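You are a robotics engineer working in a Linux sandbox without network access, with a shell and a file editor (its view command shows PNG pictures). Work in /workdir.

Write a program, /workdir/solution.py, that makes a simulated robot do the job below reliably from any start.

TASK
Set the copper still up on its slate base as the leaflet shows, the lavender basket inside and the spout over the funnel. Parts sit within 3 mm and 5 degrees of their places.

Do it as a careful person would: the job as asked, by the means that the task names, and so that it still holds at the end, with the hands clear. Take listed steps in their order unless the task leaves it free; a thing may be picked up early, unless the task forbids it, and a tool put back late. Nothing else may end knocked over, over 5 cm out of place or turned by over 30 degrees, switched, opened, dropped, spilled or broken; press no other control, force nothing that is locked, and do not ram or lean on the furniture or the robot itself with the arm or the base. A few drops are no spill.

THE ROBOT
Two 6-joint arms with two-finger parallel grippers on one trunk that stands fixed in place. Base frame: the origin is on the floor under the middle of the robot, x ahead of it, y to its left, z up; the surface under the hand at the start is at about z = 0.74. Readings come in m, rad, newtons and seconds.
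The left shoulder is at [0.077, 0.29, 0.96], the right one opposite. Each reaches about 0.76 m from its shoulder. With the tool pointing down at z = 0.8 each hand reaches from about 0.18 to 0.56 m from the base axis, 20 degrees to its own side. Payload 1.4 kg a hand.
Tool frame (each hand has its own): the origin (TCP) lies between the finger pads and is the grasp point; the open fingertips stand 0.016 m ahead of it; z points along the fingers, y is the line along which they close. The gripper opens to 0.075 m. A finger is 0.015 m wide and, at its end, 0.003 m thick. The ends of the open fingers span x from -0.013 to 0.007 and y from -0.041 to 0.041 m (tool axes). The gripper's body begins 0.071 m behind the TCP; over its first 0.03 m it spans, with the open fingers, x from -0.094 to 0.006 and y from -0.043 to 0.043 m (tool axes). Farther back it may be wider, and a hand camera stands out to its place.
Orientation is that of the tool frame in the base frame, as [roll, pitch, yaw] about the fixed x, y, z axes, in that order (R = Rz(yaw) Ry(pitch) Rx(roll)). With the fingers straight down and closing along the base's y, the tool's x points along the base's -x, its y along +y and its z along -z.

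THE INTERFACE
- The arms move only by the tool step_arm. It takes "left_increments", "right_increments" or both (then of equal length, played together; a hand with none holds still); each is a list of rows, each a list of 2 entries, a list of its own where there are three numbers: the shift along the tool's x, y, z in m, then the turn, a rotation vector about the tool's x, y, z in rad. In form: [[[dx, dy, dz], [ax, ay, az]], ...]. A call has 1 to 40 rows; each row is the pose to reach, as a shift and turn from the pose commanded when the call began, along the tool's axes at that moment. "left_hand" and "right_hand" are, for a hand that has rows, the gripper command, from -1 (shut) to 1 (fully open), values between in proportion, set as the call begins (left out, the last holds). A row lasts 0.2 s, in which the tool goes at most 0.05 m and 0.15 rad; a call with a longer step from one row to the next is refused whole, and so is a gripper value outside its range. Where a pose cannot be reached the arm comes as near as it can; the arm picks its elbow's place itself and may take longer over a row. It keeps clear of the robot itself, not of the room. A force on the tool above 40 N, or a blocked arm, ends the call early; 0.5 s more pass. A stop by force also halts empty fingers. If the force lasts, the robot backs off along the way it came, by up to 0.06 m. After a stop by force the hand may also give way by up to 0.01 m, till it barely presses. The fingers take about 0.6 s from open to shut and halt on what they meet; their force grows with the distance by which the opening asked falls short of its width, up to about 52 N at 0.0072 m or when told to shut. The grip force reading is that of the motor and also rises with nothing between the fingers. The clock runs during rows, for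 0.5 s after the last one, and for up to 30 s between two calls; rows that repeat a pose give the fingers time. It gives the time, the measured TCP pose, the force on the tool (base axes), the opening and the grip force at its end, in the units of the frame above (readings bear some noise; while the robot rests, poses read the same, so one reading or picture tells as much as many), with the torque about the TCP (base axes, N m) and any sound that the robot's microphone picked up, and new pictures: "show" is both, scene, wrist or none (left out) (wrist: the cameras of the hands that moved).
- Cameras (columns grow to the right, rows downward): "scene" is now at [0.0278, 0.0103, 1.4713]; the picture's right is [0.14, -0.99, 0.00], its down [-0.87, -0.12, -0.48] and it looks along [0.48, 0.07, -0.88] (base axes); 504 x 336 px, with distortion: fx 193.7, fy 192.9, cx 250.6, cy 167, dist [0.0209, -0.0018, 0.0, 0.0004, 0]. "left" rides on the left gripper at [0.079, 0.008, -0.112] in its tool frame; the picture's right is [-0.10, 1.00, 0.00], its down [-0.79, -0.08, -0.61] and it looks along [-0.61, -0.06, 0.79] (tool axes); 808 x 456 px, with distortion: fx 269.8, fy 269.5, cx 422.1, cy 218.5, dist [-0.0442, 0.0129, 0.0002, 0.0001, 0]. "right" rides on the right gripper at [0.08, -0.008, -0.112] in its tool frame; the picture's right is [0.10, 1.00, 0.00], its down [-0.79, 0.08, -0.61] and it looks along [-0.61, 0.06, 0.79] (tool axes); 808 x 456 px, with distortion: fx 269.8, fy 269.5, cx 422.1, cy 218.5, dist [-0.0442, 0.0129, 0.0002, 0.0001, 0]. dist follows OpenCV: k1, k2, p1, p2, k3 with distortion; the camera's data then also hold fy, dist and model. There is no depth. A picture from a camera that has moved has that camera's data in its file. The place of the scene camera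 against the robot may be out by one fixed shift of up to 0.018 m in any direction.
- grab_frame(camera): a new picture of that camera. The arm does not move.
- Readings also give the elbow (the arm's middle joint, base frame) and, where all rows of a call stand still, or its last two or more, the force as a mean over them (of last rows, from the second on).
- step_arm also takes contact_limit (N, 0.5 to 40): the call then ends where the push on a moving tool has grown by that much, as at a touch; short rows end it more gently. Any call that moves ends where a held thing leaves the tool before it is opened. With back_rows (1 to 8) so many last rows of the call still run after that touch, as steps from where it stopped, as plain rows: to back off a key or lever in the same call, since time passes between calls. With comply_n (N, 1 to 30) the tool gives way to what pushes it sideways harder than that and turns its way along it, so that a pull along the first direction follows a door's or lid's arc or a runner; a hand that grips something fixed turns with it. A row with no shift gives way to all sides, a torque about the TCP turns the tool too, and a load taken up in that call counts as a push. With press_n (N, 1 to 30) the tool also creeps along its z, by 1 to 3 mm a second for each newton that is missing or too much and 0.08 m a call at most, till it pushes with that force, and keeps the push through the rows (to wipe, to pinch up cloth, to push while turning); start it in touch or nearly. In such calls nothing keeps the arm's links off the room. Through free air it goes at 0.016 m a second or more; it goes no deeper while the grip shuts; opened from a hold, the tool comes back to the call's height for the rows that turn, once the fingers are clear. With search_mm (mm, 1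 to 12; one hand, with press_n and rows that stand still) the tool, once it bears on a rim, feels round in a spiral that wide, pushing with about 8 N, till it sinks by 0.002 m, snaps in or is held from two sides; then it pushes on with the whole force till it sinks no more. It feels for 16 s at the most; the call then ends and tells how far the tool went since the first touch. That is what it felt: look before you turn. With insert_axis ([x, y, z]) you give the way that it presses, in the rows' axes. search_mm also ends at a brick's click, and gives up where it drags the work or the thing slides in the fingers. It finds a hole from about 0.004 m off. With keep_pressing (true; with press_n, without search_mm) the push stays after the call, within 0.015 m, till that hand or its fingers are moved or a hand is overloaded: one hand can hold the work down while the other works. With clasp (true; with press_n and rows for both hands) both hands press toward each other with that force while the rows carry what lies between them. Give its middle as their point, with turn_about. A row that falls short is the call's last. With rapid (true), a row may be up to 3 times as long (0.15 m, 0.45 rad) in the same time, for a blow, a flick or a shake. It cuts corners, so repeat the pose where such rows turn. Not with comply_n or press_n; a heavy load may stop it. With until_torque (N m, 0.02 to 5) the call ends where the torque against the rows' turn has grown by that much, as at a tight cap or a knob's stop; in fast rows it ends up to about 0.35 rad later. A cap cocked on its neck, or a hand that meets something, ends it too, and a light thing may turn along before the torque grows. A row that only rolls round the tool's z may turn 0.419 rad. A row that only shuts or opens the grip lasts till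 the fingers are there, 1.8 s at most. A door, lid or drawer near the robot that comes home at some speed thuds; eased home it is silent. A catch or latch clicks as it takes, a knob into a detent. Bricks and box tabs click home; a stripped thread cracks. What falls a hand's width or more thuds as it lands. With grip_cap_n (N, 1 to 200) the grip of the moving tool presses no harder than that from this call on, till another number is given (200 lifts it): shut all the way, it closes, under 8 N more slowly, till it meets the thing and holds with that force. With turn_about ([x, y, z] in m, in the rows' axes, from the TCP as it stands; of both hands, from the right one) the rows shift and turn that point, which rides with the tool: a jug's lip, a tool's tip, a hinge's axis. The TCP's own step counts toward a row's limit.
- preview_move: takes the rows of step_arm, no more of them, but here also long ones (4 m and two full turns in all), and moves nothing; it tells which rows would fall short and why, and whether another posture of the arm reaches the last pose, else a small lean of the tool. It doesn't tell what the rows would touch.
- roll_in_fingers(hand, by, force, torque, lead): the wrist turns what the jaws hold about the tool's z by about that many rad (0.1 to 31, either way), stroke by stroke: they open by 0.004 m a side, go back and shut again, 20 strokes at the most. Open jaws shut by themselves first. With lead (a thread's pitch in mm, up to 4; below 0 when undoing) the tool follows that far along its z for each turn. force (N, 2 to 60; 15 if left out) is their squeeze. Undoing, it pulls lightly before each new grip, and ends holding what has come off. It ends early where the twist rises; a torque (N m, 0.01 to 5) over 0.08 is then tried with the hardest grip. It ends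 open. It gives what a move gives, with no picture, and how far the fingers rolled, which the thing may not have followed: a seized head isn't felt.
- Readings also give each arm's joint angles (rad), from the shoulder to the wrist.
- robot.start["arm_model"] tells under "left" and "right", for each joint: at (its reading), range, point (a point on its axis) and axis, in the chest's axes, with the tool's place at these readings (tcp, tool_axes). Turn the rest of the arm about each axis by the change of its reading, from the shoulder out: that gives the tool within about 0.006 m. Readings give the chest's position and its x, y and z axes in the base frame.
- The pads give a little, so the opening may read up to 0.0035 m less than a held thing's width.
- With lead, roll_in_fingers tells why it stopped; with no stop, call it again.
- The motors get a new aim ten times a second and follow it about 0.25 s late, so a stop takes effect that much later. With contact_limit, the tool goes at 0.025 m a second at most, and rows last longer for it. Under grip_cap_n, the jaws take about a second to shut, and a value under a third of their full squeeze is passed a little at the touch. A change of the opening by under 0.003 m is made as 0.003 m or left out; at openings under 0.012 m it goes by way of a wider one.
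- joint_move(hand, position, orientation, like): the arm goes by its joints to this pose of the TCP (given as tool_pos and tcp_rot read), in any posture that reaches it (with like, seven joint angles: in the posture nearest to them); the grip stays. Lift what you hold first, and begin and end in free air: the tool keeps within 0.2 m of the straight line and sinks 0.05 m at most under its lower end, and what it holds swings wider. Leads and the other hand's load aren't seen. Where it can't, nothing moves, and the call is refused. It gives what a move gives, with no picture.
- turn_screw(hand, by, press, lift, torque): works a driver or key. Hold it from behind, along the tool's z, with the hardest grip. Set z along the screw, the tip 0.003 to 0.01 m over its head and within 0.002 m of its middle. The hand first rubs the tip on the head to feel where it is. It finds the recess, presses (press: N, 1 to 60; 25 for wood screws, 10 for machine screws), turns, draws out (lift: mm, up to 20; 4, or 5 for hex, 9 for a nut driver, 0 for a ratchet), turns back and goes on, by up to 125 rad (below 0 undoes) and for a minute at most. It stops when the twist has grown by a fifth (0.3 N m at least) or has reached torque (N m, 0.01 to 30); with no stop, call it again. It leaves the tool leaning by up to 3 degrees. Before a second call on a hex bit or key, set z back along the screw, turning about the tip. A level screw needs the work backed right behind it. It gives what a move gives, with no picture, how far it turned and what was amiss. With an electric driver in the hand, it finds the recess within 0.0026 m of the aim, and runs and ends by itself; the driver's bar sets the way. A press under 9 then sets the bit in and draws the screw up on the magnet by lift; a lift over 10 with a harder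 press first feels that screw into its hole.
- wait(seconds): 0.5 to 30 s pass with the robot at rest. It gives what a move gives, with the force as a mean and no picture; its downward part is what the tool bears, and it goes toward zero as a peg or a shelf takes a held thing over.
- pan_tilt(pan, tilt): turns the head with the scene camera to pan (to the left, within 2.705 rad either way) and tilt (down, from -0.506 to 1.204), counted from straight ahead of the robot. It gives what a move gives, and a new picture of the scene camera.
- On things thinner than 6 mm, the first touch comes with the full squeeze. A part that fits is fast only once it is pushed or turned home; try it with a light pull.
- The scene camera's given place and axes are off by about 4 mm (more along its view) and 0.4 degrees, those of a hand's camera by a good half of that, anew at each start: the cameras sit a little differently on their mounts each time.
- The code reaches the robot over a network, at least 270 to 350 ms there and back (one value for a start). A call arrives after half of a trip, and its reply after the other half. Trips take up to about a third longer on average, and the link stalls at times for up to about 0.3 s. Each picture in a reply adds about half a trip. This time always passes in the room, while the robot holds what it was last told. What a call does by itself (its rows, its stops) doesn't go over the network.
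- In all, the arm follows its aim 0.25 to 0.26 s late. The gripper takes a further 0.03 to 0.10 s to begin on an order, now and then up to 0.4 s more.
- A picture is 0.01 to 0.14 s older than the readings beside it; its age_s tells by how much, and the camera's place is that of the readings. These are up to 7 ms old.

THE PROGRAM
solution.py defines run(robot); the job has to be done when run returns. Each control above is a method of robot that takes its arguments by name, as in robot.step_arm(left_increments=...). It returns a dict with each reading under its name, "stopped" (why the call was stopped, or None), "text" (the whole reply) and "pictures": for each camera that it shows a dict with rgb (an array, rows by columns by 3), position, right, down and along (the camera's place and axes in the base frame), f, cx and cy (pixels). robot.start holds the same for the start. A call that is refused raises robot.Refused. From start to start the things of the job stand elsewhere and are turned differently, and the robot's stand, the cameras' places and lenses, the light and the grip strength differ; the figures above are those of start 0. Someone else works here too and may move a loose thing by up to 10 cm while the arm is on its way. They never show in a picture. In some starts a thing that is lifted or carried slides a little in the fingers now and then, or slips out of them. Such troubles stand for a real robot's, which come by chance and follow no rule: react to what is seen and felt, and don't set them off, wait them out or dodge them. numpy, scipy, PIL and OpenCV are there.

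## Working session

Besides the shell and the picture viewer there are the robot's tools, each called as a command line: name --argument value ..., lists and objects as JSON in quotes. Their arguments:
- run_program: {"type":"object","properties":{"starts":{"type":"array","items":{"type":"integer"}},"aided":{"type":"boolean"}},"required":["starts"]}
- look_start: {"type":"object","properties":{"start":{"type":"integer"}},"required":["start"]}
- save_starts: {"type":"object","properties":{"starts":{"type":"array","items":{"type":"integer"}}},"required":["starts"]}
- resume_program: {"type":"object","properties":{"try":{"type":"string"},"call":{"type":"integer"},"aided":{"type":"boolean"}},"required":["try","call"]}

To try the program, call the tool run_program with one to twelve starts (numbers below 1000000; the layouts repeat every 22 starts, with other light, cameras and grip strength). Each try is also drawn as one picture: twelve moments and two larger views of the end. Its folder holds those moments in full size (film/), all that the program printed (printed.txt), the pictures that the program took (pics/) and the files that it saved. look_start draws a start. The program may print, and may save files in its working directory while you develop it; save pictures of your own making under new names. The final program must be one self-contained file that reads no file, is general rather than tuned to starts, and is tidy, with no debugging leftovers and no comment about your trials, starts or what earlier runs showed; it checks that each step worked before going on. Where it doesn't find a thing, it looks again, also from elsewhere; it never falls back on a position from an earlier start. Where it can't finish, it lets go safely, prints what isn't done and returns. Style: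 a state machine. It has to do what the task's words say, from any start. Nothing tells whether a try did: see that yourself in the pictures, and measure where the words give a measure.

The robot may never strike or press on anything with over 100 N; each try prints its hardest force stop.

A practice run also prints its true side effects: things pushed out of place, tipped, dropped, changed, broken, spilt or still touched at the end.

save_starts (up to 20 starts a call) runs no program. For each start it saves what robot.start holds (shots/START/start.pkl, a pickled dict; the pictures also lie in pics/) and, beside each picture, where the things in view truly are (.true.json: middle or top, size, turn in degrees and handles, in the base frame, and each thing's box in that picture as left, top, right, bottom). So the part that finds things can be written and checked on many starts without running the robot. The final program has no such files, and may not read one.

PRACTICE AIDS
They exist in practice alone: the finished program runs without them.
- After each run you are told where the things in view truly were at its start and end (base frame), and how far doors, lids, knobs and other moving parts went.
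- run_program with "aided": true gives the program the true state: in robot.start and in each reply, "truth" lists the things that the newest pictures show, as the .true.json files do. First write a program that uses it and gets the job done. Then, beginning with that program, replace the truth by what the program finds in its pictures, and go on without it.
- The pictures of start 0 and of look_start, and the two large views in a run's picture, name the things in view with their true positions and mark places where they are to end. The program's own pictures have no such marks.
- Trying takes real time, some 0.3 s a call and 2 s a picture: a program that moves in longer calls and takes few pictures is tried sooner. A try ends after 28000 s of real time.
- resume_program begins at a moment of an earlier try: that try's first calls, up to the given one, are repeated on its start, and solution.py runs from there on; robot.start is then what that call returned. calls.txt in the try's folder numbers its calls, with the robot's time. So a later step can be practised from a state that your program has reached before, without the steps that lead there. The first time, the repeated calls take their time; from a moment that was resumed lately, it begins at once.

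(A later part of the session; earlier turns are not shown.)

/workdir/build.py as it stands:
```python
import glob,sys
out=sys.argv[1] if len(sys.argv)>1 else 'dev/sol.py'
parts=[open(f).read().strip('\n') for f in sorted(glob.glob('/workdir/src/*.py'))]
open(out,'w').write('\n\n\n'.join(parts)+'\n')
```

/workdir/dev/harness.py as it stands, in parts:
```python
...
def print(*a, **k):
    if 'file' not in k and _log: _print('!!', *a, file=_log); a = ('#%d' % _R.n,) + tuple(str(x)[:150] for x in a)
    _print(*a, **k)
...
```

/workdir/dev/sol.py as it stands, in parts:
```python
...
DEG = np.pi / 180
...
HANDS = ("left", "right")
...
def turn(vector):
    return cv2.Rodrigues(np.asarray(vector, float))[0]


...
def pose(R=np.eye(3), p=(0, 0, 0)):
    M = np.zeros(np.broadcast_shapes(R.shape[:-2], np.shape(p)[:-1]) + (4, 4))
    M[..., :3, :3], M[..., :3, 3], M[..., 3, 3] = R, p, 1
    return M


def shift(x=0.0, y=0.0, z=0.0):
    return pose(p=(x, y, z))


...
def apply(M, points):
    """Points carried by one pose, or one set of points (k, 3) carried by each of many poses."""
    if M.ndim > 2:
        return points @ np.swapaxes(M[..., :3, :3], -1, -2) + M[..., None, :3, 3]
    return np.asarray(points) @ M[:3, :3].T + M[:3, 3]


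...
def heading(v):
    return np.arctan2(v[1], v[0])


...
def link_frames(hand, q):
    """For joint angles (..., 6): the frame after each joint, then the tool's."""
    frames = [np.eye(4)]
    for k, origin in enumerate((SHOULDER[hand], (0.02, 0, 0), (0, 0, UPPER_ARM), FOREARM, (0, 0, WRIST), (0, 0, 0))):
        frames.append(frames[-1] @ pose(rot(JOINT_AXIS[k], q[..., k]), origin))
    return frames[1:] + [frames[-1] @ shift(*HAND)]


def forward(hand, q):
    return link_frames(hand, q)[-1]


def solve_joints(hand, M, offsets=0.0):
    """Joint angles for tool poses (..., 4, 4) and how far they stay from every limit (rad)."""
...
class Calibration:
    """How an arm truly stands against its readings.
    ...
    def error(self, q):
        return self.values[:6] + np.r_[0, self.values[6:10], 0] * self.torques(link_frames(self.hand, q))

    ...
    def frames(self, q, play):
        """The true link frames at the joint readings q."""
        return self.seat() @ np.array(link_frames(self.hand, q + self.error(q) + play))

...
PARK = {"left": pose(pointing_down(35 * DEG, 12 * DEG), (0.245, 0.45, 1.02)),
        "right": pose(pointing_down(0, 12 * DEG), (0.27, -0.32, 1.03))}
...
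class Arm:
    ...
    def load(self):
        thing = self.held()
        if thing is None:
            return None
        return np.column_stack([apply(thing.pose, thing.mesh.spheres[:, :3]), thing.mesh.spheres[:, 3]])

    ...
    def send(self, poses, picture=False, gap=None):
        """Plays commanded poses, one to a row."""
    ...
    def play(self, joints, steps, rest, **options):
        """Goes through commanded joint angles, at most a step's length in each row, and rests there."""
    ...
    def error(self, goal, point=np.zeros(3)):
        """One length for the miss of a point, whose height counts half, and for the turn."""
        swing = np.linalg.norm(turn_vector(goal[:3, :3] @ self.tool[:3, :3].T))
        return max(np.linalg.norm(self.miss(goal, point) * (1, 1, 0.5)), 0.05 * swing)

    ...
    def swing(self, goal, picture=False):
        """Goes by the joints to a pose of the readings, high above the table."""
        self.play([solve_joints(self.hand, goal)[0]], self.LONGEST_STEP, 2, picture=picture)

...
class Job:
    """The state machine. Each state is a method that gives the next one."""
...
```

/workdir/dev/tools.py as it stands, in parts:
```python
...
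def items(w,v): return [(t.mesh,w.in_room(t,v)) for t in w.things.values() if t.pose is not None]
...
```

```bash
cd /workdir && cut -c1-220 runs/018_start11/log.txt
```

```text
plain [  3.236 -23.401  12.517 -11.192   4.814   4.42 ]
plain [ -4.626 -42.275  24.166 -25.182   3.767  -2.72 ]
jm 1.1000000000000014 [ -1.744 -67.15   39.079 -36.888  -3.955  -1.81 ] []
after [ 5.568 -6.368  7.998 -1.669  4.132  7.135]
jm 1.1999999999999993 [-0.403 -3.769 25.772 34.021  0.37   0.345] []
after [ -1.529 -17.233  34.862 -34.777   3.797   1.798]
left 0.6 -1.3 z 1.13 q [-0.249  0.566  0.584  1.442  0.    -1.299] F [ 2.  0. -1.] ['left_mean force: [3.54, -0.58, 0.65]', 'right_mean force: [0.82, -0.02, 0.91]', "left joints allow a turn about the tool's z of: [0.0, 
left 0.6 -0.6 z 1.12 q [-0.249  0.551  0.601  1.436  0.001 -0.598] F [ 2. -0. -1.] ['left_mean force: [1.55, -0.37, -0.67]', 'right_mean force: [0.43, -0.29, 0.59]', "left joints allow a turn about the tool's z of: [0.0,
left 0.6 -0.3 z 1.11 q [-0.25   0.542  0.622  1.452  0.003 -0.301] F [ 1. -1.  1.] ['left_mean force: [2.9, -0.69, 0.9]', 'right_mean force: [0.72, -0.33, 0.2]', "left joints allow a turn about the tool's z of: [2.443, -
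left 0.6 0 z 1.11 q [-0.251  0.546  0.603  1.446  0.002 -0.003] F [ 1. -1. -1.] ['left_mean force: [-0.12, -0.17, -1.6]', 'right_mean force: [0.8, -0.2, 0.48]', "left joints allow a turn about the tool's z of: [2.094, -2
left 0.6 0.3 z 1.11 q [-0.25   0.561  0.583  1.441  0.001  0.301] F [ 2. -1. -1.] ['left_mean force: [5.1, -1.27, 1.81]', 'right_mean force: [0.32, -0.35, 0.44]', "left joints allow a turn about the tool's z of: [1.745, 
left 0.6 0.6 z 1.11 q [-0.247  0.548  0.607  1.446  0.001  0.602] F [ 8. -3.  4.] ['left_mean force: [2.06, -1.05, 0.09]', 'right_mean force: [0.58, -0.35, 0.65]', "left joints allow a turn about the tool's z of: [1.396,
left 0.6 1.3 z 1.12 q [-0.249  0.541  0.626  1.448  0.001  1.3  ] F [ 1. -0. -0.] ['left_mean force: [3.4, -0.92, 1.58]', 'right_mean force: [0.43, -0.28, -0.05]', "left joints allow a turn about the tool's z of: [0.698,
left 1.0 -1.3 z 1.09 q [-0.252  0.353  0.994  1.489  0.003 -1.303] F [-0. -0. -1.] ['left_mean force: [-0.02, 0.29, -0.75]', 'right_mean force: [0.57, -0.43, 0.31]', "left joints allow a turn about the tool's z of: [0.17
left 1.0 -0.6 z 1.08 q [-0.253  0.347  1.01   1.489  0.    -0.604] F [-0.  0. -2.] ['left_mean force: [0.63, -0.53, -0.8]', 'right_mean force: [0.5, 0.07, 0.68]', "left joints allow a turn about the tool's z of: [2.793, 
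left 1.0 -0.3 z 1.08 q [-0.25   0.351  0.997  1.488  0.004 -0.301] F [-1. -1. -2.] ['left_mean force: [-2.08, 0.18, -2.55]', 'right_mean force: [0.47, 0.03, 0.35]', "left joints allow a turn about the tool's z of: [2.443
left 1.0 0 z 1.08 q [-0.254  0.354  0.995  1.488 -0.    -0.006] F [-1.  1. -2.] ['left_mean force: [0.66, -0.01, -1.05]', 'right_mean force: [0.37, -0.16, 0.29]', "left joints allow a turn about the tool's z of: [2.094, 
left 1.0 0.3 z 1.08 q [-0.249  0.347  1.005  1.486 -0.     0.299] F [-2. -0. -2.] ['left_mean force: [-3.02, 0.43, -3.53]', 'right_mean force: [0.64, -0.07, 0.07]', "left joints allow a turn about the tool's z of: [1.745
left 1.0 0.6 z 1.08 q [-0.247  0.355  0.995  1.487  0.     0.603] F [ 1.  0. -1.] ['left_mean force: [1.45, -0.56, 0.3]', 'right_mean force: [0.52, -0.22, 0.36]', "left joints allow a turn about the tool's z of: [1.396, 
left 1.0 1.3 z 1.09 q [-0.248  0.344  1.02   1.488  0.003  1.301] F [2. 0. 0.] ['left_mean force: [4.09, -0.97, 2.36]', 'right_mean force: [0.27, -0.39, 0.19]', "left joints allow a turn about the tool's z of: [0.698, -0
left 1.5 -1.3 z 1.05 q [-0.256  0.043  1.502  1.513  0.    -1.304] F [4. 0. 3.] ['left_mean force: [-0.51, 0.23, -0.79]', 'right_mean force: [0.01, 0.33, 0.32]', "left joints allow a turn about the tool's z of: [0.698, -
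left 1.5 -0.6 z 1.05 q [-0.253  0.05   1.502  1.515 -0.001 -0.601] F [-3.  1. -3.] ['left_mean force: [-2.95, 0.75, -2.55]', 'right_mean force: [0.53, 0.0, 0.16]', "left joints allow a turn about the tool's z of: [2.793,
left 1.5 -0.3 z 1.05 q [-0.253  0.051  1.503  1.513  0.002 -0.302] F [ 2. -1.  1.] ['left_mean force: [1.13, -0.19, 1.39]', 'right_mean force: [-0.09, -0.1, 0.61]', "left joints allow a turn about the tool's z of: [2.443
left 1.5 0 z 1.05 q [-0.25   0.052  1.499  1.514  0.002 -0.   ] F [ 1. -1.  0.] ['left_mean force: [1.04, -0.32, 0.32]', 'right_mean force: [0.35, -0.25, 0.35]', "left joints allow a turn about the tool's z of: [2.094, -
left 1.5 0.3 z 1.05 q [-0.254  0.056  1.492  1.513  0.001  0.294] F [-1. -0. -1.] ['left_mean force: [-1.35, 0.35, -1.85]', 'right_mean force: [0.25, -0.13, 0.18]', "left joints allow a turn about the tool's z of: [1.745
left 1.5 0.6 z 1.05 q [-0.248  0.051  1.505  1.513  0.003  0.6  ] F [-1.  1. -1.] ['left_mean force: [-1.76, 0.03, -1.83]', 'right_mean force: [0.47, -0.02, -0.25]', "left joints allow a turn about the tool's z of: [1.39
left 1.5 1.3 z 1.05 q [-0.248  0.048  1.504  1.512  0.004  1.302] F [-1.  0. -1.] ['left_mean force: [-1.27, -0.39, -1.16]', 'right_mean force: [0.2, -0.16, 0.01]', "left joints allow a turn about the tool's z of: [0.698
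left 1.9 -1.3 z 0.99 q [-0.247 -0.099  1.902  1.52   0.004 -1.298] F [-0. -0. -0.] ['left_mean force: [0.9, -0.3, -0.2]', 'right_mean force: [0.22, -0.23, 0.28]', "left joints allow a turn about the tool's z of: [3.316, 
left 1.9 -0.6 z 1.00 q [-0.255 -0.103  1.905  1.517  0.006 -0.608] F [-1.  0.  0.] ['left_mean force: [-0.63, -0.16, -1.14]', 'right_mean force: [0.21, 0.1, 0.0]', "left joints allow a turn about the tool's z of: [1.92, 
left 1.9 -0.3 z 1.00 q [-0.254 -0.099  1.895  1.522  0.001 -0.303] F [-1.  0. -0.] ['left_mean force: [-1.73, 1.06, -1.02]', 'right_mean force: [0.32, -0.13, 0.0]', "left joints allow a turn about the tool's z of: [1.222
left 1.9 0 z 1.00 q [-0.256 -0.105  1.903  1.519  0.    -0.005] F [0. 0. 0.] ['left_mean force: [1.43, 0.0, 0.17]', 'right_mean force: [0.08, -0.29, 0.0]', "left joints allow a turn about the tool's z of: [0.873, -0.698]
left 1.9 0.3 z 1.00 q [-0.252 -0.102  1.896  1.523  0.004  0.298] F [-0.  0.  0.] ['left_mean force: [-1.2, -0.3, -0.4]', 'right_mean force: [-0.03, 0.02, 0.19]', "left joints allow a turn about the tool's z of: [0.349, 
left 1.9 0.6 z 1.00 q [-0.25  -0.099  1.893  1.526  0.004  0.601] F [ 0.  0. -0.] ['left_mean force: [-0.3, -0.27, -0.41]', 'right_mean force: [0.18, 0.02, 0.0]', "left joints allow a turn about the tool's z of: [0.349, 
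left 1.9 1.3 z 0.99 q [-0.253 -0.105  1.9    1.522  0.     1.297] F [-0. -0.  0.] ['left_mean force: [0.64, 0.21, -0.13]', 'right_mean force: [0.05, 0.0, -0.25]', "left joints allow a turn about the tool's z of: [0.175, 
plain [  1.034 -40.799  33.36  -21.995   0.776  -4.485]
plain [ -4.134  -8.905  11.383 -19.912   0.691  -4.639]
jm 1.0999999999999943 [  0.458 -13.19    2.29   21.629   2.362  -2.085] []
after [ -0.36   -3.996  19.924 -14.372   3.851   1.205]
jm 1.1000000000000227 [-2.218 -0.3   14.897 42.86   1.593  1.02 ] []
after [ -0.699 -16.195  24.289 -18.533   0.152  -1.266]
right 0.6 -1.3 z 1.13 q [ 0.248  0.543  0.624  1.406 -0.003 -1.303] F [ 2. -0. -2.] ['left_mean force: [1.04, 0.71, 0.35]', 'right_mean force: [-0.19, -0.07, -2.59]', "right joints allow a turn about the tool's z of: [0.
right 0.6 -0.6 z 1.12 q [ 0.248  0.563  0.575  1.394 -0.001 -0.602] F [-0.  0. -4.] ['left_mean force: [0.71, 0.33, 0.34]', 'right_mean force: [-0.91, -0.41, -3.9]', "right joints allow a turn about the tool's z of: [0.1
right 0.6 -0.3 z 1.12 q [ 0.249  0.548  0.59   1.399 -0.002 -0.302] F [-5. -2. -6.] ['left_mean force: [0.66, 0.14, 0.18]', 'right_mean force: [-7.54, -1.89, -8.76]', "right joints allow a turn about the tool's z of: [2.
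right 0.6 0 z 1.12 q [ 0.251  0.561  0.571  1.394  0.002 -0.002] F [-5. -1. -8.] ['left_mean force: [0.62, 0.37, 0.1]', 'right_mean force: [-6.97, -2.18, -9.22]', "right joints allow a turn about the tool's z of: [2.094,
right 0.6 0.3 z 1.12 q [0.251 0.557 0.596 1.4   0.001 0.299] F [ 2.  0. -1.] ['left_mean force: [0.66, -0.04, 0.56]', 'right_mean force: [1.47, 0.32, -1.49]', "right joints allow a turn about the tool's z of: [1.745, -2.
right 0.6 0.6 z 1.12 q [ 0.249  0.541  0.623  1.407 -0.004  0.597] F [ 2.  1. -2.] ['left_mean force: [0.68, 0.27, 0.22]', 'right_mean force: [1.13, 0.21, -1.93]', "right joints allow a turn about the tool's z of: [1.396
right 0.6 1.3 z 1.13 q [ 0.25   0.545  0.609  1.403 -0.002  1.301] F [-0.  0. -3.] ['left_mean force: [0.61, 0.44, -0.1]', 'right_mean force: [0.09, 0.18, -2.56]', "right joints allow a turn about the tool's z of: [0.698
right 1.0 -1.3 z 1.09 q [ 0.249  0.346  1.005  1.463  0.002 -1.301] F [-2. -1. -3.] ['left_mean force: [0.25, 0.31, 0.15]', 'right_mean force: [-2.42, -0.81, -3.03]', "right joints allow a turn about the tool's z of: [0.
right 1.0 -0.6 z 1.08 q [ 0.249  0.351  1.005  1.465 -0.002 -0.601] F [ 1. -0. -1.] ['left_mean force: [0.72, 0.34, 0.14]', 'right_mean force: [2.36, 0.59, 0.08]', "right joints allow a turn about the tool's z of: [0.524
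right 1.0 -0.3 z 1.08 q [ 0.245  0.348  1.013  1.465 -0.004 -0.303] F [-1. -0. -2.] ['left_mean force: [0.37, 0.08, 0.36]', 'right_mean force: [0.13, 0.17, -1.43]', "right joints allow a turn about the tool's z of: [2.44
right 1.0 0 z 1.08 q [ 0.25   0.354  0.997  1.463 -0.     0.001] F [ 1.  1. -0.] ['left_mean force: [0.08, 0.17, 0.26]', 'right_mean force: [1.88, 0.68, 0.33]', "right joints allow a turn about the tool's z of: [2.094, -
right 1.0 0.3 z 1.08 q [ 0.25   0.349  1.005  1.465 -0.001  0.3  ] F [-1. -0. -3.] ['left_mean force: [0.16, 0.38, 0.11]', 'right_mean force: [-2.91, -0.49, -4.09]', "right joints allow a turn about the tool's z of: [1.7
right 1.0 0.6 z 1.08 q [ 0.25   0.354  0.995  1.465 -0.001  0.6  ] F [-1. -1. -2.] ['left_mean force: [0.3, 0.24, 0.22]', 'right_mean force: [-1.63, 0.08, -3.05]', "right joints allow a turn about the tool's z of: [1.396
right 1.0 1.3 z 1.09 q [0.249 0.352 0.99  1.466 0.    1.297] F [ 1.  1. -1.] ['left_mean force: [0.35, 0.05, -0.14]', 'right_mean force: [1.95, 0.46, 0.39]', "right joints allow a turn about the tool's z of: [0.698, -0.1
right 1.5 -1.3 z 1.05 q [ 0.248  0.054  1.497  1.502 -0.    -1.302] F [ 1.  0. -2.] ['left_mean force: [0.11, 0.19, -0.12]', 'right_mean force: [-0.29, -0.15, -1.44]', "right joints allow a turn about the tool's z of: [0
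right 1.5 -0.6 z 1.05 q [ 0.254  0.051  1.498  1.501  0.002 -0.593] F [-1.  1. -2.] ['left_mean force: [0.32, 0.15, -0.07]', 'right_mean force: [-2.05, -0.87, -2.44]', "right joints allow a turn about the tool's z of: [2
right 1.5 -0.3 z 1.05 q [ 0.244  0.052  1.495  1.503 -0.    -0.31 ] F [ 0.  1. -1.] ['left_mean force: [0.19, 0.16, 0.01]', 'right_mean force: [-0.41, -0.09, -0.92]', "right joints allow a turn about the tool's z of: [2.
right 1.5 0 z 1.05 q [ 0.244  0.047  1.509  1.502 -0.001 -0.01 ] F [ 0. -1.  0.] ['left_mean force: [0.25, 0.12, 0.13]', 'right_mean force: [3.51, 0.99, 1.48]', "right joints allow a turn about the tool's z of: [2.094, -
right 1.5 0.3 z 1.05 q [0.246 0.051 1.503 1.502 0.    0.296] F [1. 0. 1.] ['left_mean force: [0.3, 0.39, 0.09]', 'right_mean force: [3.33, 0.71, 1.77]', "right joints allow a turn about the tool's z of: [1.745, -2.443]"]
right 1.5 0.6 z 1.05 q [ 0.251  0.05   1.5    1.502 -0.001  0.598] F [-0. -0. -2.] ['left_mean force: [0.48, -0.02, -0.16]', 'right_mean force: [-1.04, -0.01, -2.02]', "right joints allow a turn about the tool's z of: [1
right 1.5 1.3 z 1.05 q [ 0.251  0.054  1.5    1.502 -0.001  1.3  ] F [0. 0. 0.] ['left_mean force: [0.37, 0.67, 0.29]', 'right_mean force: [1.36, 0.35, -0.31]', "right joints allow a turn about the tool's z of: [0.698, -
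right 1.9 -1.3 z 0.99 q [ 0.255 -0.101  1.897  1.519  0.    -1.298] F [-1.  0. -1.] ['left_mean force: [0.44, 0.24, 0.09]', 'right_mean force: [-0.75, -0.55, -1.07]', "right joints allow a turn about the tool's z of: [3.
right 1.9 -0.6 z 1.00 q [ 0.244 -0.101  1.901  1.513 -0.001 -0.61 ] F [0. 0. 0.] ['left_mean force: [0.26, 0.12, 0.35]', 'right_mean force: [0.12, 0.37, -0.03]', "right joints allow a turn about the tool's z of: [1.92, -
right 1.9 -0.3 z 1.00 q [ 0.245 -0.098  1.894  1.518  0.001 -0.305] F [2. 0. 2.] ['left_mean force: [0.22, 0.23, 0.15]', 'right_mean force: [1.79, 0.84, 0.81]', "right joints allow a turn about the tool's z of: [1.222, -
right 1.9 0 z 1.00 q [ 0.245 -0.101  1.899  1.517 -0.    -0.008] F [-2.  0. -1.] ['left_mean force: [0.25, 0.35, 0.18]', 'right_mean force: [-2.47, -0.35, -1.26]', "right joints allow a turn about the tool's z of: [0.698
right 1.9 0.3 z 1.00 q [ 0.244 -0.096  1.898  1.515 -0.     0.29 ] F [-0.  0. -1.] ['left_mean force: [0.18, 0.08, 0.36]', 'right_mean force: [-0.46, 0.42, -0.47]', "right joints allow a turn about the tool's z of: [0.52
right 1.9 0.6 z 1.00 q [ 0.247 -0.098  1.897  1.517  0.001  0.597] F [ 0. -1. -0.] ['left_mean force: [0.33, 0.42, 0.05]', 'right_mean force: [0.2, 0.27, 0.27]', "right joints allow a turn about the tool's z of: [0.349, 
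right 1.9 1.3 z 0.99 q [ 0.248 -0.1    1.897  1.519  0.001  1.293] F [-1. -1. -2.] ['left_mean force: [0.16, -0.02, 0.1]', 'right_mean force: [0.11, 0.69, -0.38]', "right joints allow a turn about the tool's z of: [0.175
```

```bash
cd /workdir && ./py - <<'E'
import pickle,glob,numpy as np
np.set_printoptions(precision=3,suppress=True,linewidth=200)
for f in sorted(glob.glob('runs/013*/end.pkl')):
    v=pickle.load(open(f,'rb'))['world'][0]; print(f[5:16],v['left'][:10],v['right'][:10])
E
cat > dev/probe_tail.py <<'E'


import pickle, time
np.set_printoptions(precision=3, suppress=True, linewidth=200)
def run(robot):
    job = Job(robot); log = open('log.txt', 'w')
    last = {}
    step = robot.step_arm
    class R:
        Refused = robot.Refused
        def step_arm(s, **k):
            last['r'] = step(**k); return last['r']
    for arm in job.arms.values(): arm.robot = R(); arm.swing(PARK[arm.hand])
    for hand in HANDS[1:]:
        arm = job.arms[hand]; side = 1 if hand == 'left' else -1
        for q1, q2 in ((.55, .6), (.95, .6), (.35, 1.0), (.65, 1.0), (0, 1.0), (.05, 1.5)):
            print(hand, q1, q2, file=log)
            q = np.array([-.25 * side, q1, q2, 1.0, 0, 0]); arm.play([q], 0.03, 3)
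            for q[3] in (1.1, 1.2, 1.28, 1.34, 1.4, 1.46, 1.52):
                arm.play([q], 0.012, 1); a = q - arm.q; arm.send(np.array([arm.command] * 5)); r = last['r']
                print('  ', q[3], (a * 1e3)[1:4].round(), ((q - arm.q) * 1e3)[1:4].round(), 'F', np.round(r[hand + '_force']), r[hand + '_ft_torque'], file=log); log.flush()
        arm.swing(PARK[hand])
E
python build.py; cat dev/sol.py dev/probe_tail.py > solution.py
```

```text
013_start1/ [-0.035 -0.002 -0.006 -0.051  0.001  0.013  0.001 -0.001  0.007  0.022] [-0.059  0.005 -0.005  0.064 -0.055 -0.01   0.001  0.     0.006  0.016]
013_start11 [-0.006  0.01  -0.006  0.071  0.019  0.013  0.001  0.001  0.008  0.023] [-0.007  0.007 -0.005  0.096  0.008 -0.043  0.001  0.001  0.013  0.02 ]
013_start13 [ 0.01   0.008 -0.006  0.028  0.032 -0.014  0.001  0.     0.008  0.02 ] [-0.001  0.008 -0.015  0.026  0.002 -0.076  0.001  0.001  0.009  0.023]
013_start17 [ 0.011  0.006  0.006  0.051 -0.008 -0.022  0.001  0.001  0.008  0.023] [-0.005  0.011 -0.011  0.052 -0.04  -0.014  0.001  0.001  0.009  0.025]
013_start2/ [ 0.015  0.008 -0.002 -0.01  -0.034  0.006  0.001  0.     0.008  0.021] [ 0.03   0.006 -0.008 -0.068  0.025 -0.041  0.001  0.     0.009  0.025]
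013_start21 [-0.017  0.003 -0.002 -0.024  0.039  0.022  0.001  0.     0.006  0.022] [-0.029  0.015 -0.013  0.066  0.005  0.085  0.001  0.001  0.008  0.021]
013_start3/ [ 0.004  0.008  0.002 -0.019  0.016 -0.09   0.001  0.     0.008  0.023] [ 0.     0.003 -0.001 -0.022  0.008 -0.01   0.001  0.001  0.01   0.026]
013_start6/ [ 0.01   0.012  0.001 -0.047 -0.001 -0.046  0.001  0.     0.006  0.017] [ 0.019  0.01  -0.003 -0.072  0.018  0.032  0.001  0.     0.007  0.02 ]
```

run_program --starts '[11,6]' --aided true

```text
start 11: the program ran to its end; ended at 168 s after 93 calls; force stops 0; side effects: none; picture: runs/019_start11/film.png
truly, at the start (base frame, m): slate still base middle [0.405, 0.148, 0.753], turned -90.0 degrees; spirit burner middle [0.528, 0.208, 0.762], turned 1.0 degrees; wide iron stand middle [0.341, 0.423, 0.77], turned -118.0 degrees; copper boiler middle [0.522, 0.417, 0.778], turned 135.0 degrees; lavender basket middle [0.455, 0.548, 0.769], turned 178.0 degrees; onion dome middle [0.279, 0.235, 0.781], turned 3.0 degrees; small glass flask middle [0.396, -0.166, 0.768], turned 88.0 degrees; enamel funnel middle [0.294, 0.096, 0.757], turned 148.0 degrees; tall iron stand middle [0.28, -0.179, 0.785], turned -71.0 degrees; cooling pot middle [0.541, -0.214, 0.785], turned 36.0 degrees; swan neck pipe middle [0.574, -0.047, 0.75], turned -64.0 degrees; thermometer middle [0.353, -0.133, 0.749], turned -49.0 degrees; drilled oak block middle [0.422, -0.08, 0.762], turned -179.0 degrees
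truly, at the end (base frame, m): slate still base middle [0.405, 0.148, 0.753], turned -90.0 degrees; spirit burner middle [0.528, 0.208, 0.762], turned 1.0 degrees; wide iron stand middle [0.341, 0.423, 0.77], turned -118.0 degrees; copper boiler middle [0.522, 0.417, 0.778], turned 135.0 degrees; lavender basket middle [0.455, 0.548, 0.769], turned 178.0 degrees; onion dome middle [0.279, 0.235, 0.781], turned 3.0 degrees; small glass flask middle [0.396, -0.166, 0.768], turned 88.0 degrees; enamel funnel middle [0.294, 0.096, 0.757], turned 148.0 degrees; tall iron stand middle [0.28, -0.179, 0.785], turned -71.0 degrees; cooling pot middle [0.541, -0.214, 0.785], turned 36.0 degrees; swan neck pipe middle [0.574, -0.047, 0.75], turned -64.0 degrees; thermometer middle [0.353, -0.133, 0.749], turned -49.0 degrees; address label middle [0.31, 0.66, 0.815], turned -90.0 degrees; label feeder middle [0.336, 0.66, 0.777], turned -90.0 degrees; drilled oak block middle [0.422, -0.08, 0.762], turned -179.0 degrees

start 6: the program ran to its end; ended at 163 s after 93 calls; force stops 0; side effects: none; picture: runs/019_start6/film.png
truly, at the start (base frame, m): slate still base middle [0.455, -0.102, 0.753], turned -90.0 degrees; spirit burner middle [0.336, -0.104, 0.762], turned -117.0 degrees; wide iron stand middle [0.414, 0.238, 0.77], turned -74.0 degrees; copper boiler middle [0.645, 0.233, 0.778], turned -41.0 degrees; lavender basket middle [0.475, 0.121, 0.769], turned 15.0 degrees; onion dome middle [0.596, 0.037, 0.781], turned -84.0 degrees; small glass flask middle [0.458, -0.415, 0.768], turned -118.0 degrees; enamel funnel middle [0.338, -0.205, 0.757], turned 10.0 degrees; tall iron stand middle [0.358, -0.451, 0.785], turned 1.0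 degrees; cooling pot middle [0.622, -0.465, 0.785], turned 109.0 degrees; swan neck pipe middle [0.629, -0.181, 0.75], turned 81.0 degrees; thermometer middle [0.564, -0.192, 0.749], turned -5.0 degrees; address label middle [0.36, 0.41, 0.815], turned -90.0 degrees; label feeder middle [0.386, 0.41, 0.777], turned -90.0 degrees; drilled oak block middle [0.468, -0.322, 0.762], turned -180.0 degrees; brown carton right bottom flap middle [0.338, 0.6, 0.744], turned to -0.0 degrees (shut 90.0, open 0.0)
truly, at the end (base frame, m): slate still base middle [0.455, -0.102, 0.753], turned -90.0 degrees; spirit burner middle [0.336, -0.104, 0.762], turned -117.0 degrees; wide iron stand middle [0.414, 0.238, 0.77], turned -74.0 degrees; copper boiler middle [0.645, 0.233, 0.778], turned -41.0 degrees; lavender basket middle [0.475, 0.121, 0.769], turned 15.0 degrees; onion dome middle [0.596, 0.037, 0.781], turned -84.0 degrees; small glass flask middle [0.458, -0.415, 0.768], turned -118.0 degrees; enamel funnel middle [0.338, -0.205, 0.757], turned 10.0 degrees; tall iron stand middle [0.358, -0.451, 0.785], turned 1.0 degrees; cooling pot middle [0.622, -0.465, 0.785], turned 109.0 degrees; swan neck pipe middle [0.629, -0.181, 0.75], turned 81.0 degrees; thermometer middle [0.564, -0.192, 0.749], turned -5.0 degrees; address label middle [0.36, 0.41, 0.815], turned -90.0 degrees; label feeder middle [0.386, 0.41, 0.777], turned -90.0 degrees; brown carton right bottom flap middle [0.338, 0.6, 0.744], turned to -0.0 degrees (shut 90.0, open 0.0); brown carton back bottom flap middle [0.334, 0.635, 0.751], turned to 0.0 degrees (shut 90.0, open 0.0)
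truly, parts that move: brown carton right bottom flap turns from 90 (shut) to 0 (open) degrees: -0 at the start, -0 to -0 on the way, -0 at the end; brown carton back bottom flap turns from 90 (shut) to 0 (open) degrees: 0 at the start, 0 to 0 on the way, 0 at the end
```

```bash
cd /workdir && paste <(cut -c1-95 runs/019_start11/log.txt) <(cut -c1-95 runs/019_start6/log.txt) | sed 's/  */ /g'
```

```text
right 0.55 0.6	right 0.55 0.6
 1.1 [-3. -5. 6.] [-3. -5. 6.] F [3. 1. 2.] [0.01, -0.02, 0.01]	 1.1 [-14. 31. -19.] [-12. 26. -16.] F [1. 0. 1.] [0.02, 0.0, 0.0]
 1.2 [-5. -5. 2.] [-5. -5. 2.] F [3. 1. 2.] [-0.03, 0.05, 0.01]	 1.2 [-6. 4. 1.] [-6. 3. 1.] F [1. 0. 1.] [0.01, 0.0, 0.02]
 1.28 [ 11. -32. 16.] [ 6. -24. 11.] F [4. 2. 1.] [0.03, 0.05, 0.0]	 1.28 [-2. 0. 4.] [-6. 8. -1.] F [ 0. -0. 0.] [0.01, -0.05, 0.01]
 1.34 [ 12. -14. 5.] [ 12. -12. 4.] F [-3. -1. -2.] [-0.03, -0.03, -0.01]	 1.34 [ 7. -13. 10.] [ 9. -20. 12.] F [ 0. -0. 0.] [0.04, 0.02, 0.01]
 1.4 [ 4. -8. 8.] [ 5. -10. 8.] F [0. 0. 1.] [-0.01, 0.02, 0.0]	 1.4 [-3. -1. 3.] [-3. -1. 3.] F [-1. 0. -2.] [0.02, 0.0, 0.01]
 1.46 [-5. 12. 65.] [-5. 12. 65.] F [ 1. 1. -0.] [0.09, -0.44, -0.03]	 1.46 [-24. 51. -28.] [-22. 43. -23.] F [ 0. -0. -0.] [0.04, 0.01, -0.02]
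 1.52 [ 3. -9. 115.] [ 5. -10. 117.] F [-2. -1. -4.] [0.19, -0.73, 0.01]	 1.52 [-17. 32. -18.] [-12. 18. -12.] F [-0. 1. 1.] [0.0, 0.03, 0.0]
right 0.95 0.6	right 0.95 0.6
 1.1 [ 3. -15. 11.] [ 5. -24. 15.] F [4. 1. 0.] [-0.03, -0.02, -0.02]	 1.1 [ 12. -23. 9.] [ 11. -21. 8.] F [-5. -2. -2.] [-0.01, -0.08, 0.01]
 1.2 [-2. 10. -8.] [-3. 13. -9.] F [-6. -2. -2.] [0.0, -0.06, 0.02]	 1.2 [ 8. -16. 12.] [ 4. -10. 8.] F [1. 0. 0.] [-0.01, -0.02, -0.01]
 1.28 [ 9. -20. 5.] [ 7. -18. 4.] F [-3. 0. -2.] [0.04, -0.03, 0.01]	 1.28 [ 1. -8. 7.] [ 1. -8. 7.] F [-0. -0. -0.] [0.01, 0.04, 0.02]
 1.34 [ 6. 2. 39.] [-2. 6. 36.] F [-10. -2. -4.] [0.04, -0.27, 0.03]	 1.34 [-3. 3. -6.] [-3. 3. -6.] F [-1. 1. -0.] [0.01, 0.02, 0.01]
 1.4 [ 1. -7. 86.] [-2. -1. 82.] F [-4. -1. -4.] [0.11, -0.48, 0.03]	 1.4 [ 18. -42. 19.] [ 18. -41. 19.] F [-6. -2. -3.] [-0.03, -0.06, 0.02]
 1.46 [ 1. -8. 132.] [ 2. -9. 132.] F [-2. -1. -3.] [0.17, -0.81, 0.01]	 1.46 [ 8. -15. 9.] [ 8. -15. 9.] F [-2. 0. -0.] [0.04, -0.04, -0.02]
 1.52 [ 5. -7. 196.] [ 5. -6. 195.] F [-7. -1. -6.] [0.32, -1.2, 0.03]	 1.52 [ 1. 6. -6.] [ 0. 7. -6.] F [ 1. -0. 0.] [-0.01, -0.01, -0.03]
right 0.35 1.0	right 0.35 1.0
 1.1 [ 4. -6. 1.] [ 4. -5. 0.] F [-1. -1. -1.] [0.0, -0.01, -0.02]	 1.1 [ 2. -5. 4.] [ 2. -5. 4.] F [-0. -1. -0.] [0.01, -0.01, 0.05]
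 1.2 [ 3. -4. 3.] [ 3. -5. 4.] F [ 1. -0. 1.] [0.01, 0.03, 0.0]	 1.2 [-2. 7. -4.] [-3. 8. -5.] F [-0. -0. 1.] [-0.01, 0.02, 0.02]
 1.28 [-1. -0. -1.] [-1. 0. -1.] F [-1. 0. -2.] [0.01, -0.05, -0.01]	 1.28 [-4. 9. -1.] [-4. 8. -1.] F [1. 1. 1.] [0.01, -0.05, 0.0]
 1.34 [ 2. 4. -4.] [ 2. 4. -4.] F [-2. -1. -1.] [0.01, 0.01, 0.03]	 1.34 [-0. 2. 2.] [-0. 2. 2.] F [ 0. -0. 0.] [0.05, -0.02, -0.02]
 1.4 [-3. 5. 3.] [-2. 4. 3.] F [1. 0. 2.] [0.0, 0.0, 0.01]	 1.4 [-1. 5. -1.] [-1. 4. -1.] F [ 0. 0. -0.] [-0.01, -0.01, 0.02]
 1.46 [ 2. -3. -0.] [ 4. -6. 2.] F [-2. 1. -1.] [0.0, 0.0, 0.01]	 1.46 [ 1. -3. 4.] [ 0. -4. 3.] F [1. 0. 2.] [-0.02, -0.01, 0.0]
 1.52 [-1. 4. 56.] [-1. 4. 56.] F [-1. 0. -2.] [0.07, -0.35, -0.01]	 1.52 [-5. 7. -1.] [-5. 7. -1.] F [1. 1. 1.] [-0.01, -0.01, 0.0]
right 0.65 1.0	right 0.65 1.0
 1.1 [-2. -0. 3.] [-2. -1. 4.] F [2. 1. 1.] [0.0, 0.01, 0.01]	 1.1 [ 2. -4. 6.] [ 2. -4. 6.] F [ 2. -1. -0.] [0.01, 0.02, 0.0]
 1.2 [ 2. -7. 5.] [ 2. -7. 5.] F [1. 0. 0.] [-0.01, 0.04, 0.05]	 1.2 [-0. -3. -1.] [ 2. -5. 2.] F [-1. -0. -0.] [-0.01, -0.01, 0.0]
 1.28 [-1. 5. -6.] [ 1. 4. -5.] F [-2. -0. -1.] [0.0, 0.0, 0.02]	 1.28 [ -4. 14. -10.] [ -4. 14. -10.] F [-2. -1. -1.] [0.0, 0.0, 0.02]
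 1.34 [-1. -3. -0.] [-1. -2. -1.] F [-0. -0. -1.] [-0.01, 0.0, -0.02]	 1.34 [-1. -2. 4.] [-1. -2. 4.] F [-1. -0. 0.] [-0.01, 0.0, 0.02]
 1.4 [-5. 12. -4.] [-5. 11. -3.] F [2. 1. 1.] [-0.01, 0.0, 0.0]	 1.4 [-1. 4. 0.] [-1. 3. 0.] F [-1. -0. 0.] [0.02, 0.01, 0.0]
 1.46 [ 0. -3. 28.] [ 0. -3. 28.] F [-1. -0. -1.] [0.02, -0.17, 0.02]	 1.46 [-2. -0. 1.] [-2. -0. 1.] F [ 1. -1. -0.] [-0.02, 0.01, 0.0]
 1.52 [ 0. 1. 86.] [ 0. 1. 86.] F [-2. 0. -3.] [0.1, -0.54, 0.0]	 1.52 [ 3. -7. 4.] [ 2. -7. 3.] F [2. 0. 0.] [-0.02, 0.04, 0.03]
right 0 1.0	right 0 1.0
 1.1 [-0. -2. 2.] [ 0. -3. 3.] F [ 0. -1. 0.] [-0.03, -0.01, 0.01]	 1.1 [ 4. -12. 13.] [ 4. -12. 13.] F [1. 0. 1.] [0.01, -0.02, -0.01]
 1.2 [-1. 1. -1.] [-1. 1. -1.] F [-0. -0. 1.] [-0.01, -0.03, -0.03]	 1.2 [ 4. -10. 10.] [ 4. -10. 10.] F [-0. 0. -1.] [0.0, -0.03, -0.02]
 1.28 [ 4. -12. 11.] [ 4. -12. 11.] F [0. 1. 1.] [0.03, -0.02, -0.01]	 1.28 [-1. 3. -3.] [-2. 3. -3.] F [-0. 0. -0.] [0.03, 0.01, 0.0]
 1.34 [ 8. -15. 11.] [ 8. -16. 12.] F [ 0. -0. 0.] [0.01, -0.03, -0.01]	 1.34 [-5. 9. 1.] [-5. 9. 1.] F [1. 1. 2.] [-0.01, -0.05, -0.01]
 1.4 [-0. 5. -3.] [-0. 4. -2.] F [ 0. -0. 1.] [-0.03, 0.0, 0.01]	 1.4 [-2. 4. 2.] [-2. 4. 2.] F [ 1. -1. 1.] [0.01, 0.0, 0.03]
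 1.46 [-0. 8. -8.] [-1. 8. -8.] F [ 0. -0. -0.] [0.0, -0.02, 0.02]	 1.46 [-4. 7. -3.] [-4. 7. -3.] F [ 0. -1. 0.] [0.01, -0.01, 0.01]
 1.52 [-1. 2. 12.] [ 2. -2. 16.] F [-0. -0. -3.] [0.0, -0.11, -0.01]	 1.52 [-3. 4. -3.] [-3. 4. -2.] F [-0. -1. 0.] [0.04, 0.01, -0.02]
right 0.05 1.5	right 0.05 1.5
 1.1 [-3. 7. -8.] [-3. 7. -8.] F [-2. -0. -2.] [-0.02, -0.03, 0.02]	 1.1 [-2. 3. -1.] [-1. 3. -1.] F [ 1. 1. -0.] [-0.02, -0.04, 0.01]
 1.2 [-2. 4. -2.] [-2. 3. -2.] F [-0. 0. -1.] [-0.03, -0.02, -0.05]	 1.2 [ 2. -0. -2.] [ 1. 0. -2.] F [-1. -1. -1.] [0.02, 0.0, -0.01]
 1.28 [-4. 9. -2.] [-4. 8. -1.] F [1. 1. 0.] [-0.03, 0.0, -0.03]	 1.28 [1. 0. 0.] [1. 0. 0.] F [-1. 0. -0.] [-0.05, -0.04, -0.03]
 1.34 [-3. 6. -1.] [-3. 5. -0.] F [ 0. 1. -0.] [0.0, 0.01, -0.02]	 1.34 [-3. 5. -2.] [-3. 5. -2.] F [0. 1. 1.] [0.03, -0.07, 0.01]
 1.4 [-4. 7. 1.] [-4. 7. 1.] F [ 2. -0. 2.] [0.02, -0.03, -0.02]	 1.4 [-2. 3. 1.] [-2. 3. 1.] F [0. 1. 0.] [0.03, -0.01, 0.02]
 1.46 [ 1. -3. 4.] [ 1. -3. 4.] F [ 1. 1. -0.] [-0.02, -0.03, 0.0]	 1.46 [-3. 5. -2.] [-3. 5. -3.] F [-2. -0. -1.] [-0.01, 0.02, -0.01]
 1.52 [ 4. -3. 17.] [ 5. -4. 17.] F [ 1. 1. -0.] [0.01, -0.12, 0.0]	 1.52 [-4. 6. -4.] [-4. 6. -4.] F [ 0. -0. 0.] [-0.02, -0.01, 0.01]
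```

```bash
cd /workdir && cat > tmp/b3.py <<'E'
from sol import *
import pickle
from scipy.optimize import least_squares
np.set_printoptions(precision=3,suppress=True,linewidth=200)
s=pickle.load(open('runs/013_start11/end.pkl','rb'))['world']
print('base est',s[2]['base'][0][:3,3],heading(s[2]['base'][0][:3,0])/DEG,'truth .405 .148 -90')
for h in HANDS: print(s[0][h])
data={'right':[(.55,.6,1.46,-5,12,65),(.55,.6,1.52,5,-10,117),(.95,.6,1.34,-2,6,36),(.95,.6,1.4,-2,-1,82),(.95,.6,1.46,2,-9,132),(.95,.6,1.52,5,-6,195),(.35,1,1.52,-1,4,56),(.65,1,1.46,0,-3,28),(.65,1,1.52,0,1,86),(0,1,1.52,2,-2,16),(.05,1.5,1.52,5,-4,17)],
'left':[(.55,.6,1.52,-1,-1,84),(.55,.6,1.52,8,-22,68),(.35,1,1.52,0,0,32),(.05,1.5,1.52,0,0,7)]}
for h,d in data.items():
    c=Calibration(h); c.values=s[0][h]; d=np.array(d); side=1 if h=='left' else -1
    Q=np.array([[-.25*side,*(r[:3]-r[3:]*1e-3),0,0] for r in d])
    T=np.array([c.frames(q,0)[-1] for q in Q]); R=forward(h,Q)
    print(h,'q3',Q[:,3]); print(' model',np.array([q+c.error(q) for q in Q])[:,3]); print(' nominal IK',solve_joints(h,T)[0][:,3]); print(' tcp err',(T-R)[:,:3,3].T*1e3)
    for nm,TT in (('T',T),('rot only',pose(T[:,:3,:3],R[:,:3,3]))):
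        f=lambda p: solve_joints(h,shift(p[0]*np.cos(.25),-side*p[0]*np.sin(.25),p[1])@TT)[0][:,3]-1.536
        r=least_squares(f,[0,0]); print(nm,r.x*1e3,r.fun)
E
./py tmp/b3.py
```

```text
base est [0.389 0.143 0.738] -90.34555572481328 truth .405 .148 -90
[-0.006  0.01  -0.006  0.071  0.019  0.013  0.001  0.001  0.008  0.023  0.001  0.     0.001 -0.003  0.003  0.003 -0.     0.    -0.005 -0.001 -0.016  0.   ]
[-0.007  0.007 -0.005  0.096  0.008 -0.043  0.001  0.001  0.013  0.02   0.001  0.001 -0.001  0.008 -0.002 -0.     0.001 -0.002 -0.009 -0.003 -0.02   0.   ]
right q3 [1.395 1.403 1.304 1.318 1.328 1.325 1.464 1.432 1.434 1.504 1.503]
 model [1.502 1.51  1.406 1.419 1.429 1.426 1.566 1.529 1.531 1.612 1.601]
 nominal IK [1.45  1.46  1.373 1.388 1.398 1.395 1.535 1.504 1.506 1.577 1.575]
 tcp err [[-21.424 -21.516 -20.469 -20.392 -20.34  -20.385 -21.797 -19.353 -19.376 -22.699 -20.636]
 [-13.373 -13.379 -14.812 -14.772 -14.733 -14.738 -13.095 -13.482 -13.483 -12.03  -12.156]
 [-13.122 -12.623  -6.052  -5.543  -5.201  -5.412  -6.338  -0.337  -0.38  -13.787  -0.932]]
T [ 26.366 -11.215] [-0.006 -0.008 -0.003  0.014  0.028  0.024 -0.004  0.023  0.026 -0.02   0.001]
rot only [ 16.076 -25.428] [ 0.061  0.079 -0.026 -0.01   0.003 -0.001 -0.007  0.018  0.02  -0.018 -0.046]
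left q3 [1.436 1.452 1.488 1.513]
 model [1.513 1.529 1.562 1.584]
 nominal IK [1.48  1.497 1.543 1.569]
 tcp err [[-18.437 -18.507 -18.486 -17.515]
 [ -0.709  -0.644  -0.151   0.329]
 [ -8.622  -8.106  -3.919   0.08 ]]
T [ 21.998 -10.032] [-0.005  0.006  0.    -0.001]
rot only [ 52.553 -38.172] [ 0.02   0.046  0.031 -0.077]
```

```bash
cd /workdir && cat >> tmp/b3.py <<'E'
    ax=link_frames(h,Q)[3]
    def g(p,n):
        p=np.r_[p,np.zeros(5-len(p))]
        P=apply(R,np.array([[-p[2],0,-p[0]]]))[:,0]
        Rr=np.array([turn(a[:3,1]*p[1]) for a in ax])
        TT=shift(p[3]*np.cos(.25),-side*p[3]*np.sin(.25),p[4])@pose(p=P)@pose(Rr)@pose(p=-P)@R
        return solve_joints(h,TT)[0][:,3]-1.536
    for n in (2,3):
        r=least_squares(g,[0.1,.08,0,0,0][:n],args=(n,)); print('about point',r.x,r.fun)
E
./py tmp/b3.py | grep about
```

```text
about point [-0.018  0.035] [ 0.065  0.039 -0.022 -0.005 -0.016 -0.    -0.009 -0.04  -0.038  0.028  0.001]
about point [ 0.006  0.04  -0.033] [ 0.067  0.036 -0.02  -0.003 -0.015  0.    -0.01  -0.041 -0.039  0.027 -0.001]
about point [0.021 0.028] [-0.003  0.005 -0.004  0.003]
about point [ 0.186  0.926 -0.195] [-0.     0.002 -0.003  0.001]
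```

```bash
cd /workdir && cat >> tmp/b3.py <<'E'
    TT=np.array([forward(h,q+c.error(q)) for q in Q])
    f=lambda p: solve_joints(h,shift(p[0]*np.cos(.25),-side*p[0]*np.sin(.25),p[1])@TT)[0][:,3]-1.536
    r=least_squares(f,[0,0]); print('noseat',r.x*1e3,r.fun)
    f=lambda p: solve_joints(h,shift(p[0]*np.cos(.25),-side*p[0]*np.sin(.25),p[1])@R)[0][:,3]+p[2]-1.536
    r=least_squares(f,[0,0,.09]); print('noseat shift first',r.x*1e3,r.fun)
    f=lambda p: solve_joints(h,shift(p[0]*np.cos(.25),-side*p[0]*np.sin(.25),p[1])@R)[0][:,3]+np.array([c.error(q)[3] for q in Q])-1.536
    r=least_squares(f,[0,0]); print('noseat shift first fixed',r.x*1e3,r.fun)
E
./py tmp/b3.py | grep noseat; ./py - <<'E'
from tools import *
import pickle,glob
for f in sorted(glob.glob('runs/013*/end.pkl')):
    s=pickle.load(open(f,'rb'))['world']; n=int(f.split('start')[1].split('/')[0])
    o=pickle.load(open(sorted(glob.glob(f.replace('end.pkl','obs*')))[0],'rb'))
    for g in sorted(glob.glob(f.replace('end.pkl','obs*'))):
        o=pickle.load(open(g,'rb'))
        if 'base' in o['truth']: break
    b=o['truth']['base']; M=s[2]['base'][0]
    print(n,((np.array(b['centre'][:2])-M[:2,3])*1e3).round(), round((b['yaw']-heading(M[:3,0])/DEG+180)%360-180,1), 'd3',s[0]['left'][3].round(3),s[0]['right'][3].round(3),'d0',s[0]['left'][0].round(3),s[0]['right'][0].round(3),'d4',s[0]['left'][4].round(3),s[0]['right'][4].round(3),'seat',s[0]['right'][16:].round(3))
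E
```

```text
noseat [ 26.928 -17.963] [-0.006 -0.008 -0.003  0.014  0.028  0.024 -0.004  0.023  0.026 -0.02   0.001]
noseat shift first [19.036  0.847 22.412] [ 0.033  0.052 -0.043 -0.025 -0.011 -0.016  0.003  0.002  0.005 -0.    -0.   ]
noseat shift first fixed [ 27.466 -17.811] [-0.006 -0.008 -0.003  0.015  0.028  0.024 -0.004  0.023  0.026 -0.021  0.001]
noseat [ 21.633 -13.944] [-0.005  0.006  0.    -0.001]
noseat shift first [ 19.345 -10.408  60.268] [-0.004  0.005 -0.002  0.001]
noseat shift first fixed [ 21.989 -13.69 ] [-0.005  0.006  0.    -0.001]
1 [-3. 10.] 1.9 d3 -0.051 0.064 d0 -0.035 -0.059 d4 0.001 -0.055 seat [ 0.   -0.   -0.01 -0.01 -0.01  0.  ]
11 [16.  5.] 0.3 d3 0.071 0.096 d0 -0.006 -0.007 d4 0.019 0.008 seat [ 0.   -0.   -0.01 -0.   -0.02  0.  ]
13 [4. 3.] -0.2 d3 0.028 0.026 d0 0.01 -0.001 d4 0.032 0.002 seat [-0.   -0.   -0.   -0.   -0.01 -0.  ]
17 [11. -5.] -0.4 d3 0.051 0.052 d0 0.011 -0.005 d4 -0.008 -0.04 seat [ 0.   -0.   -0.01 -0.   -0.02  0.  ]
2 [-9. -9.] -1.7 d3 -0.01 -0.068 d0 0.015 0.03 d4 -0.034 0.025 seat [-0.    0.    0.    0.   -0.01  0.  ]
21 [ 2. 11.] 1.4 d3 -0.024 0.066 d0 -0.017 -0.029 d4 0.039 0.005 seat [-0.   -0.   -0.   -0.   -0.01 -0.  ]
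3 [-5.  3.] 0.4 d3 -0.019 -0.022 d0 0.004 0.0 d4 0.016 0.008 seat [-0.   -0.   -0.    0.   -0.01 -0.  ]
6 [-17.  -2.] -0.6 d3 -0.047 -0.072 d0 0.01 0.019 d4 -0.001 0.018 seat [ 0.   -0.    0.    0.01 -0.02  0.  ]
```

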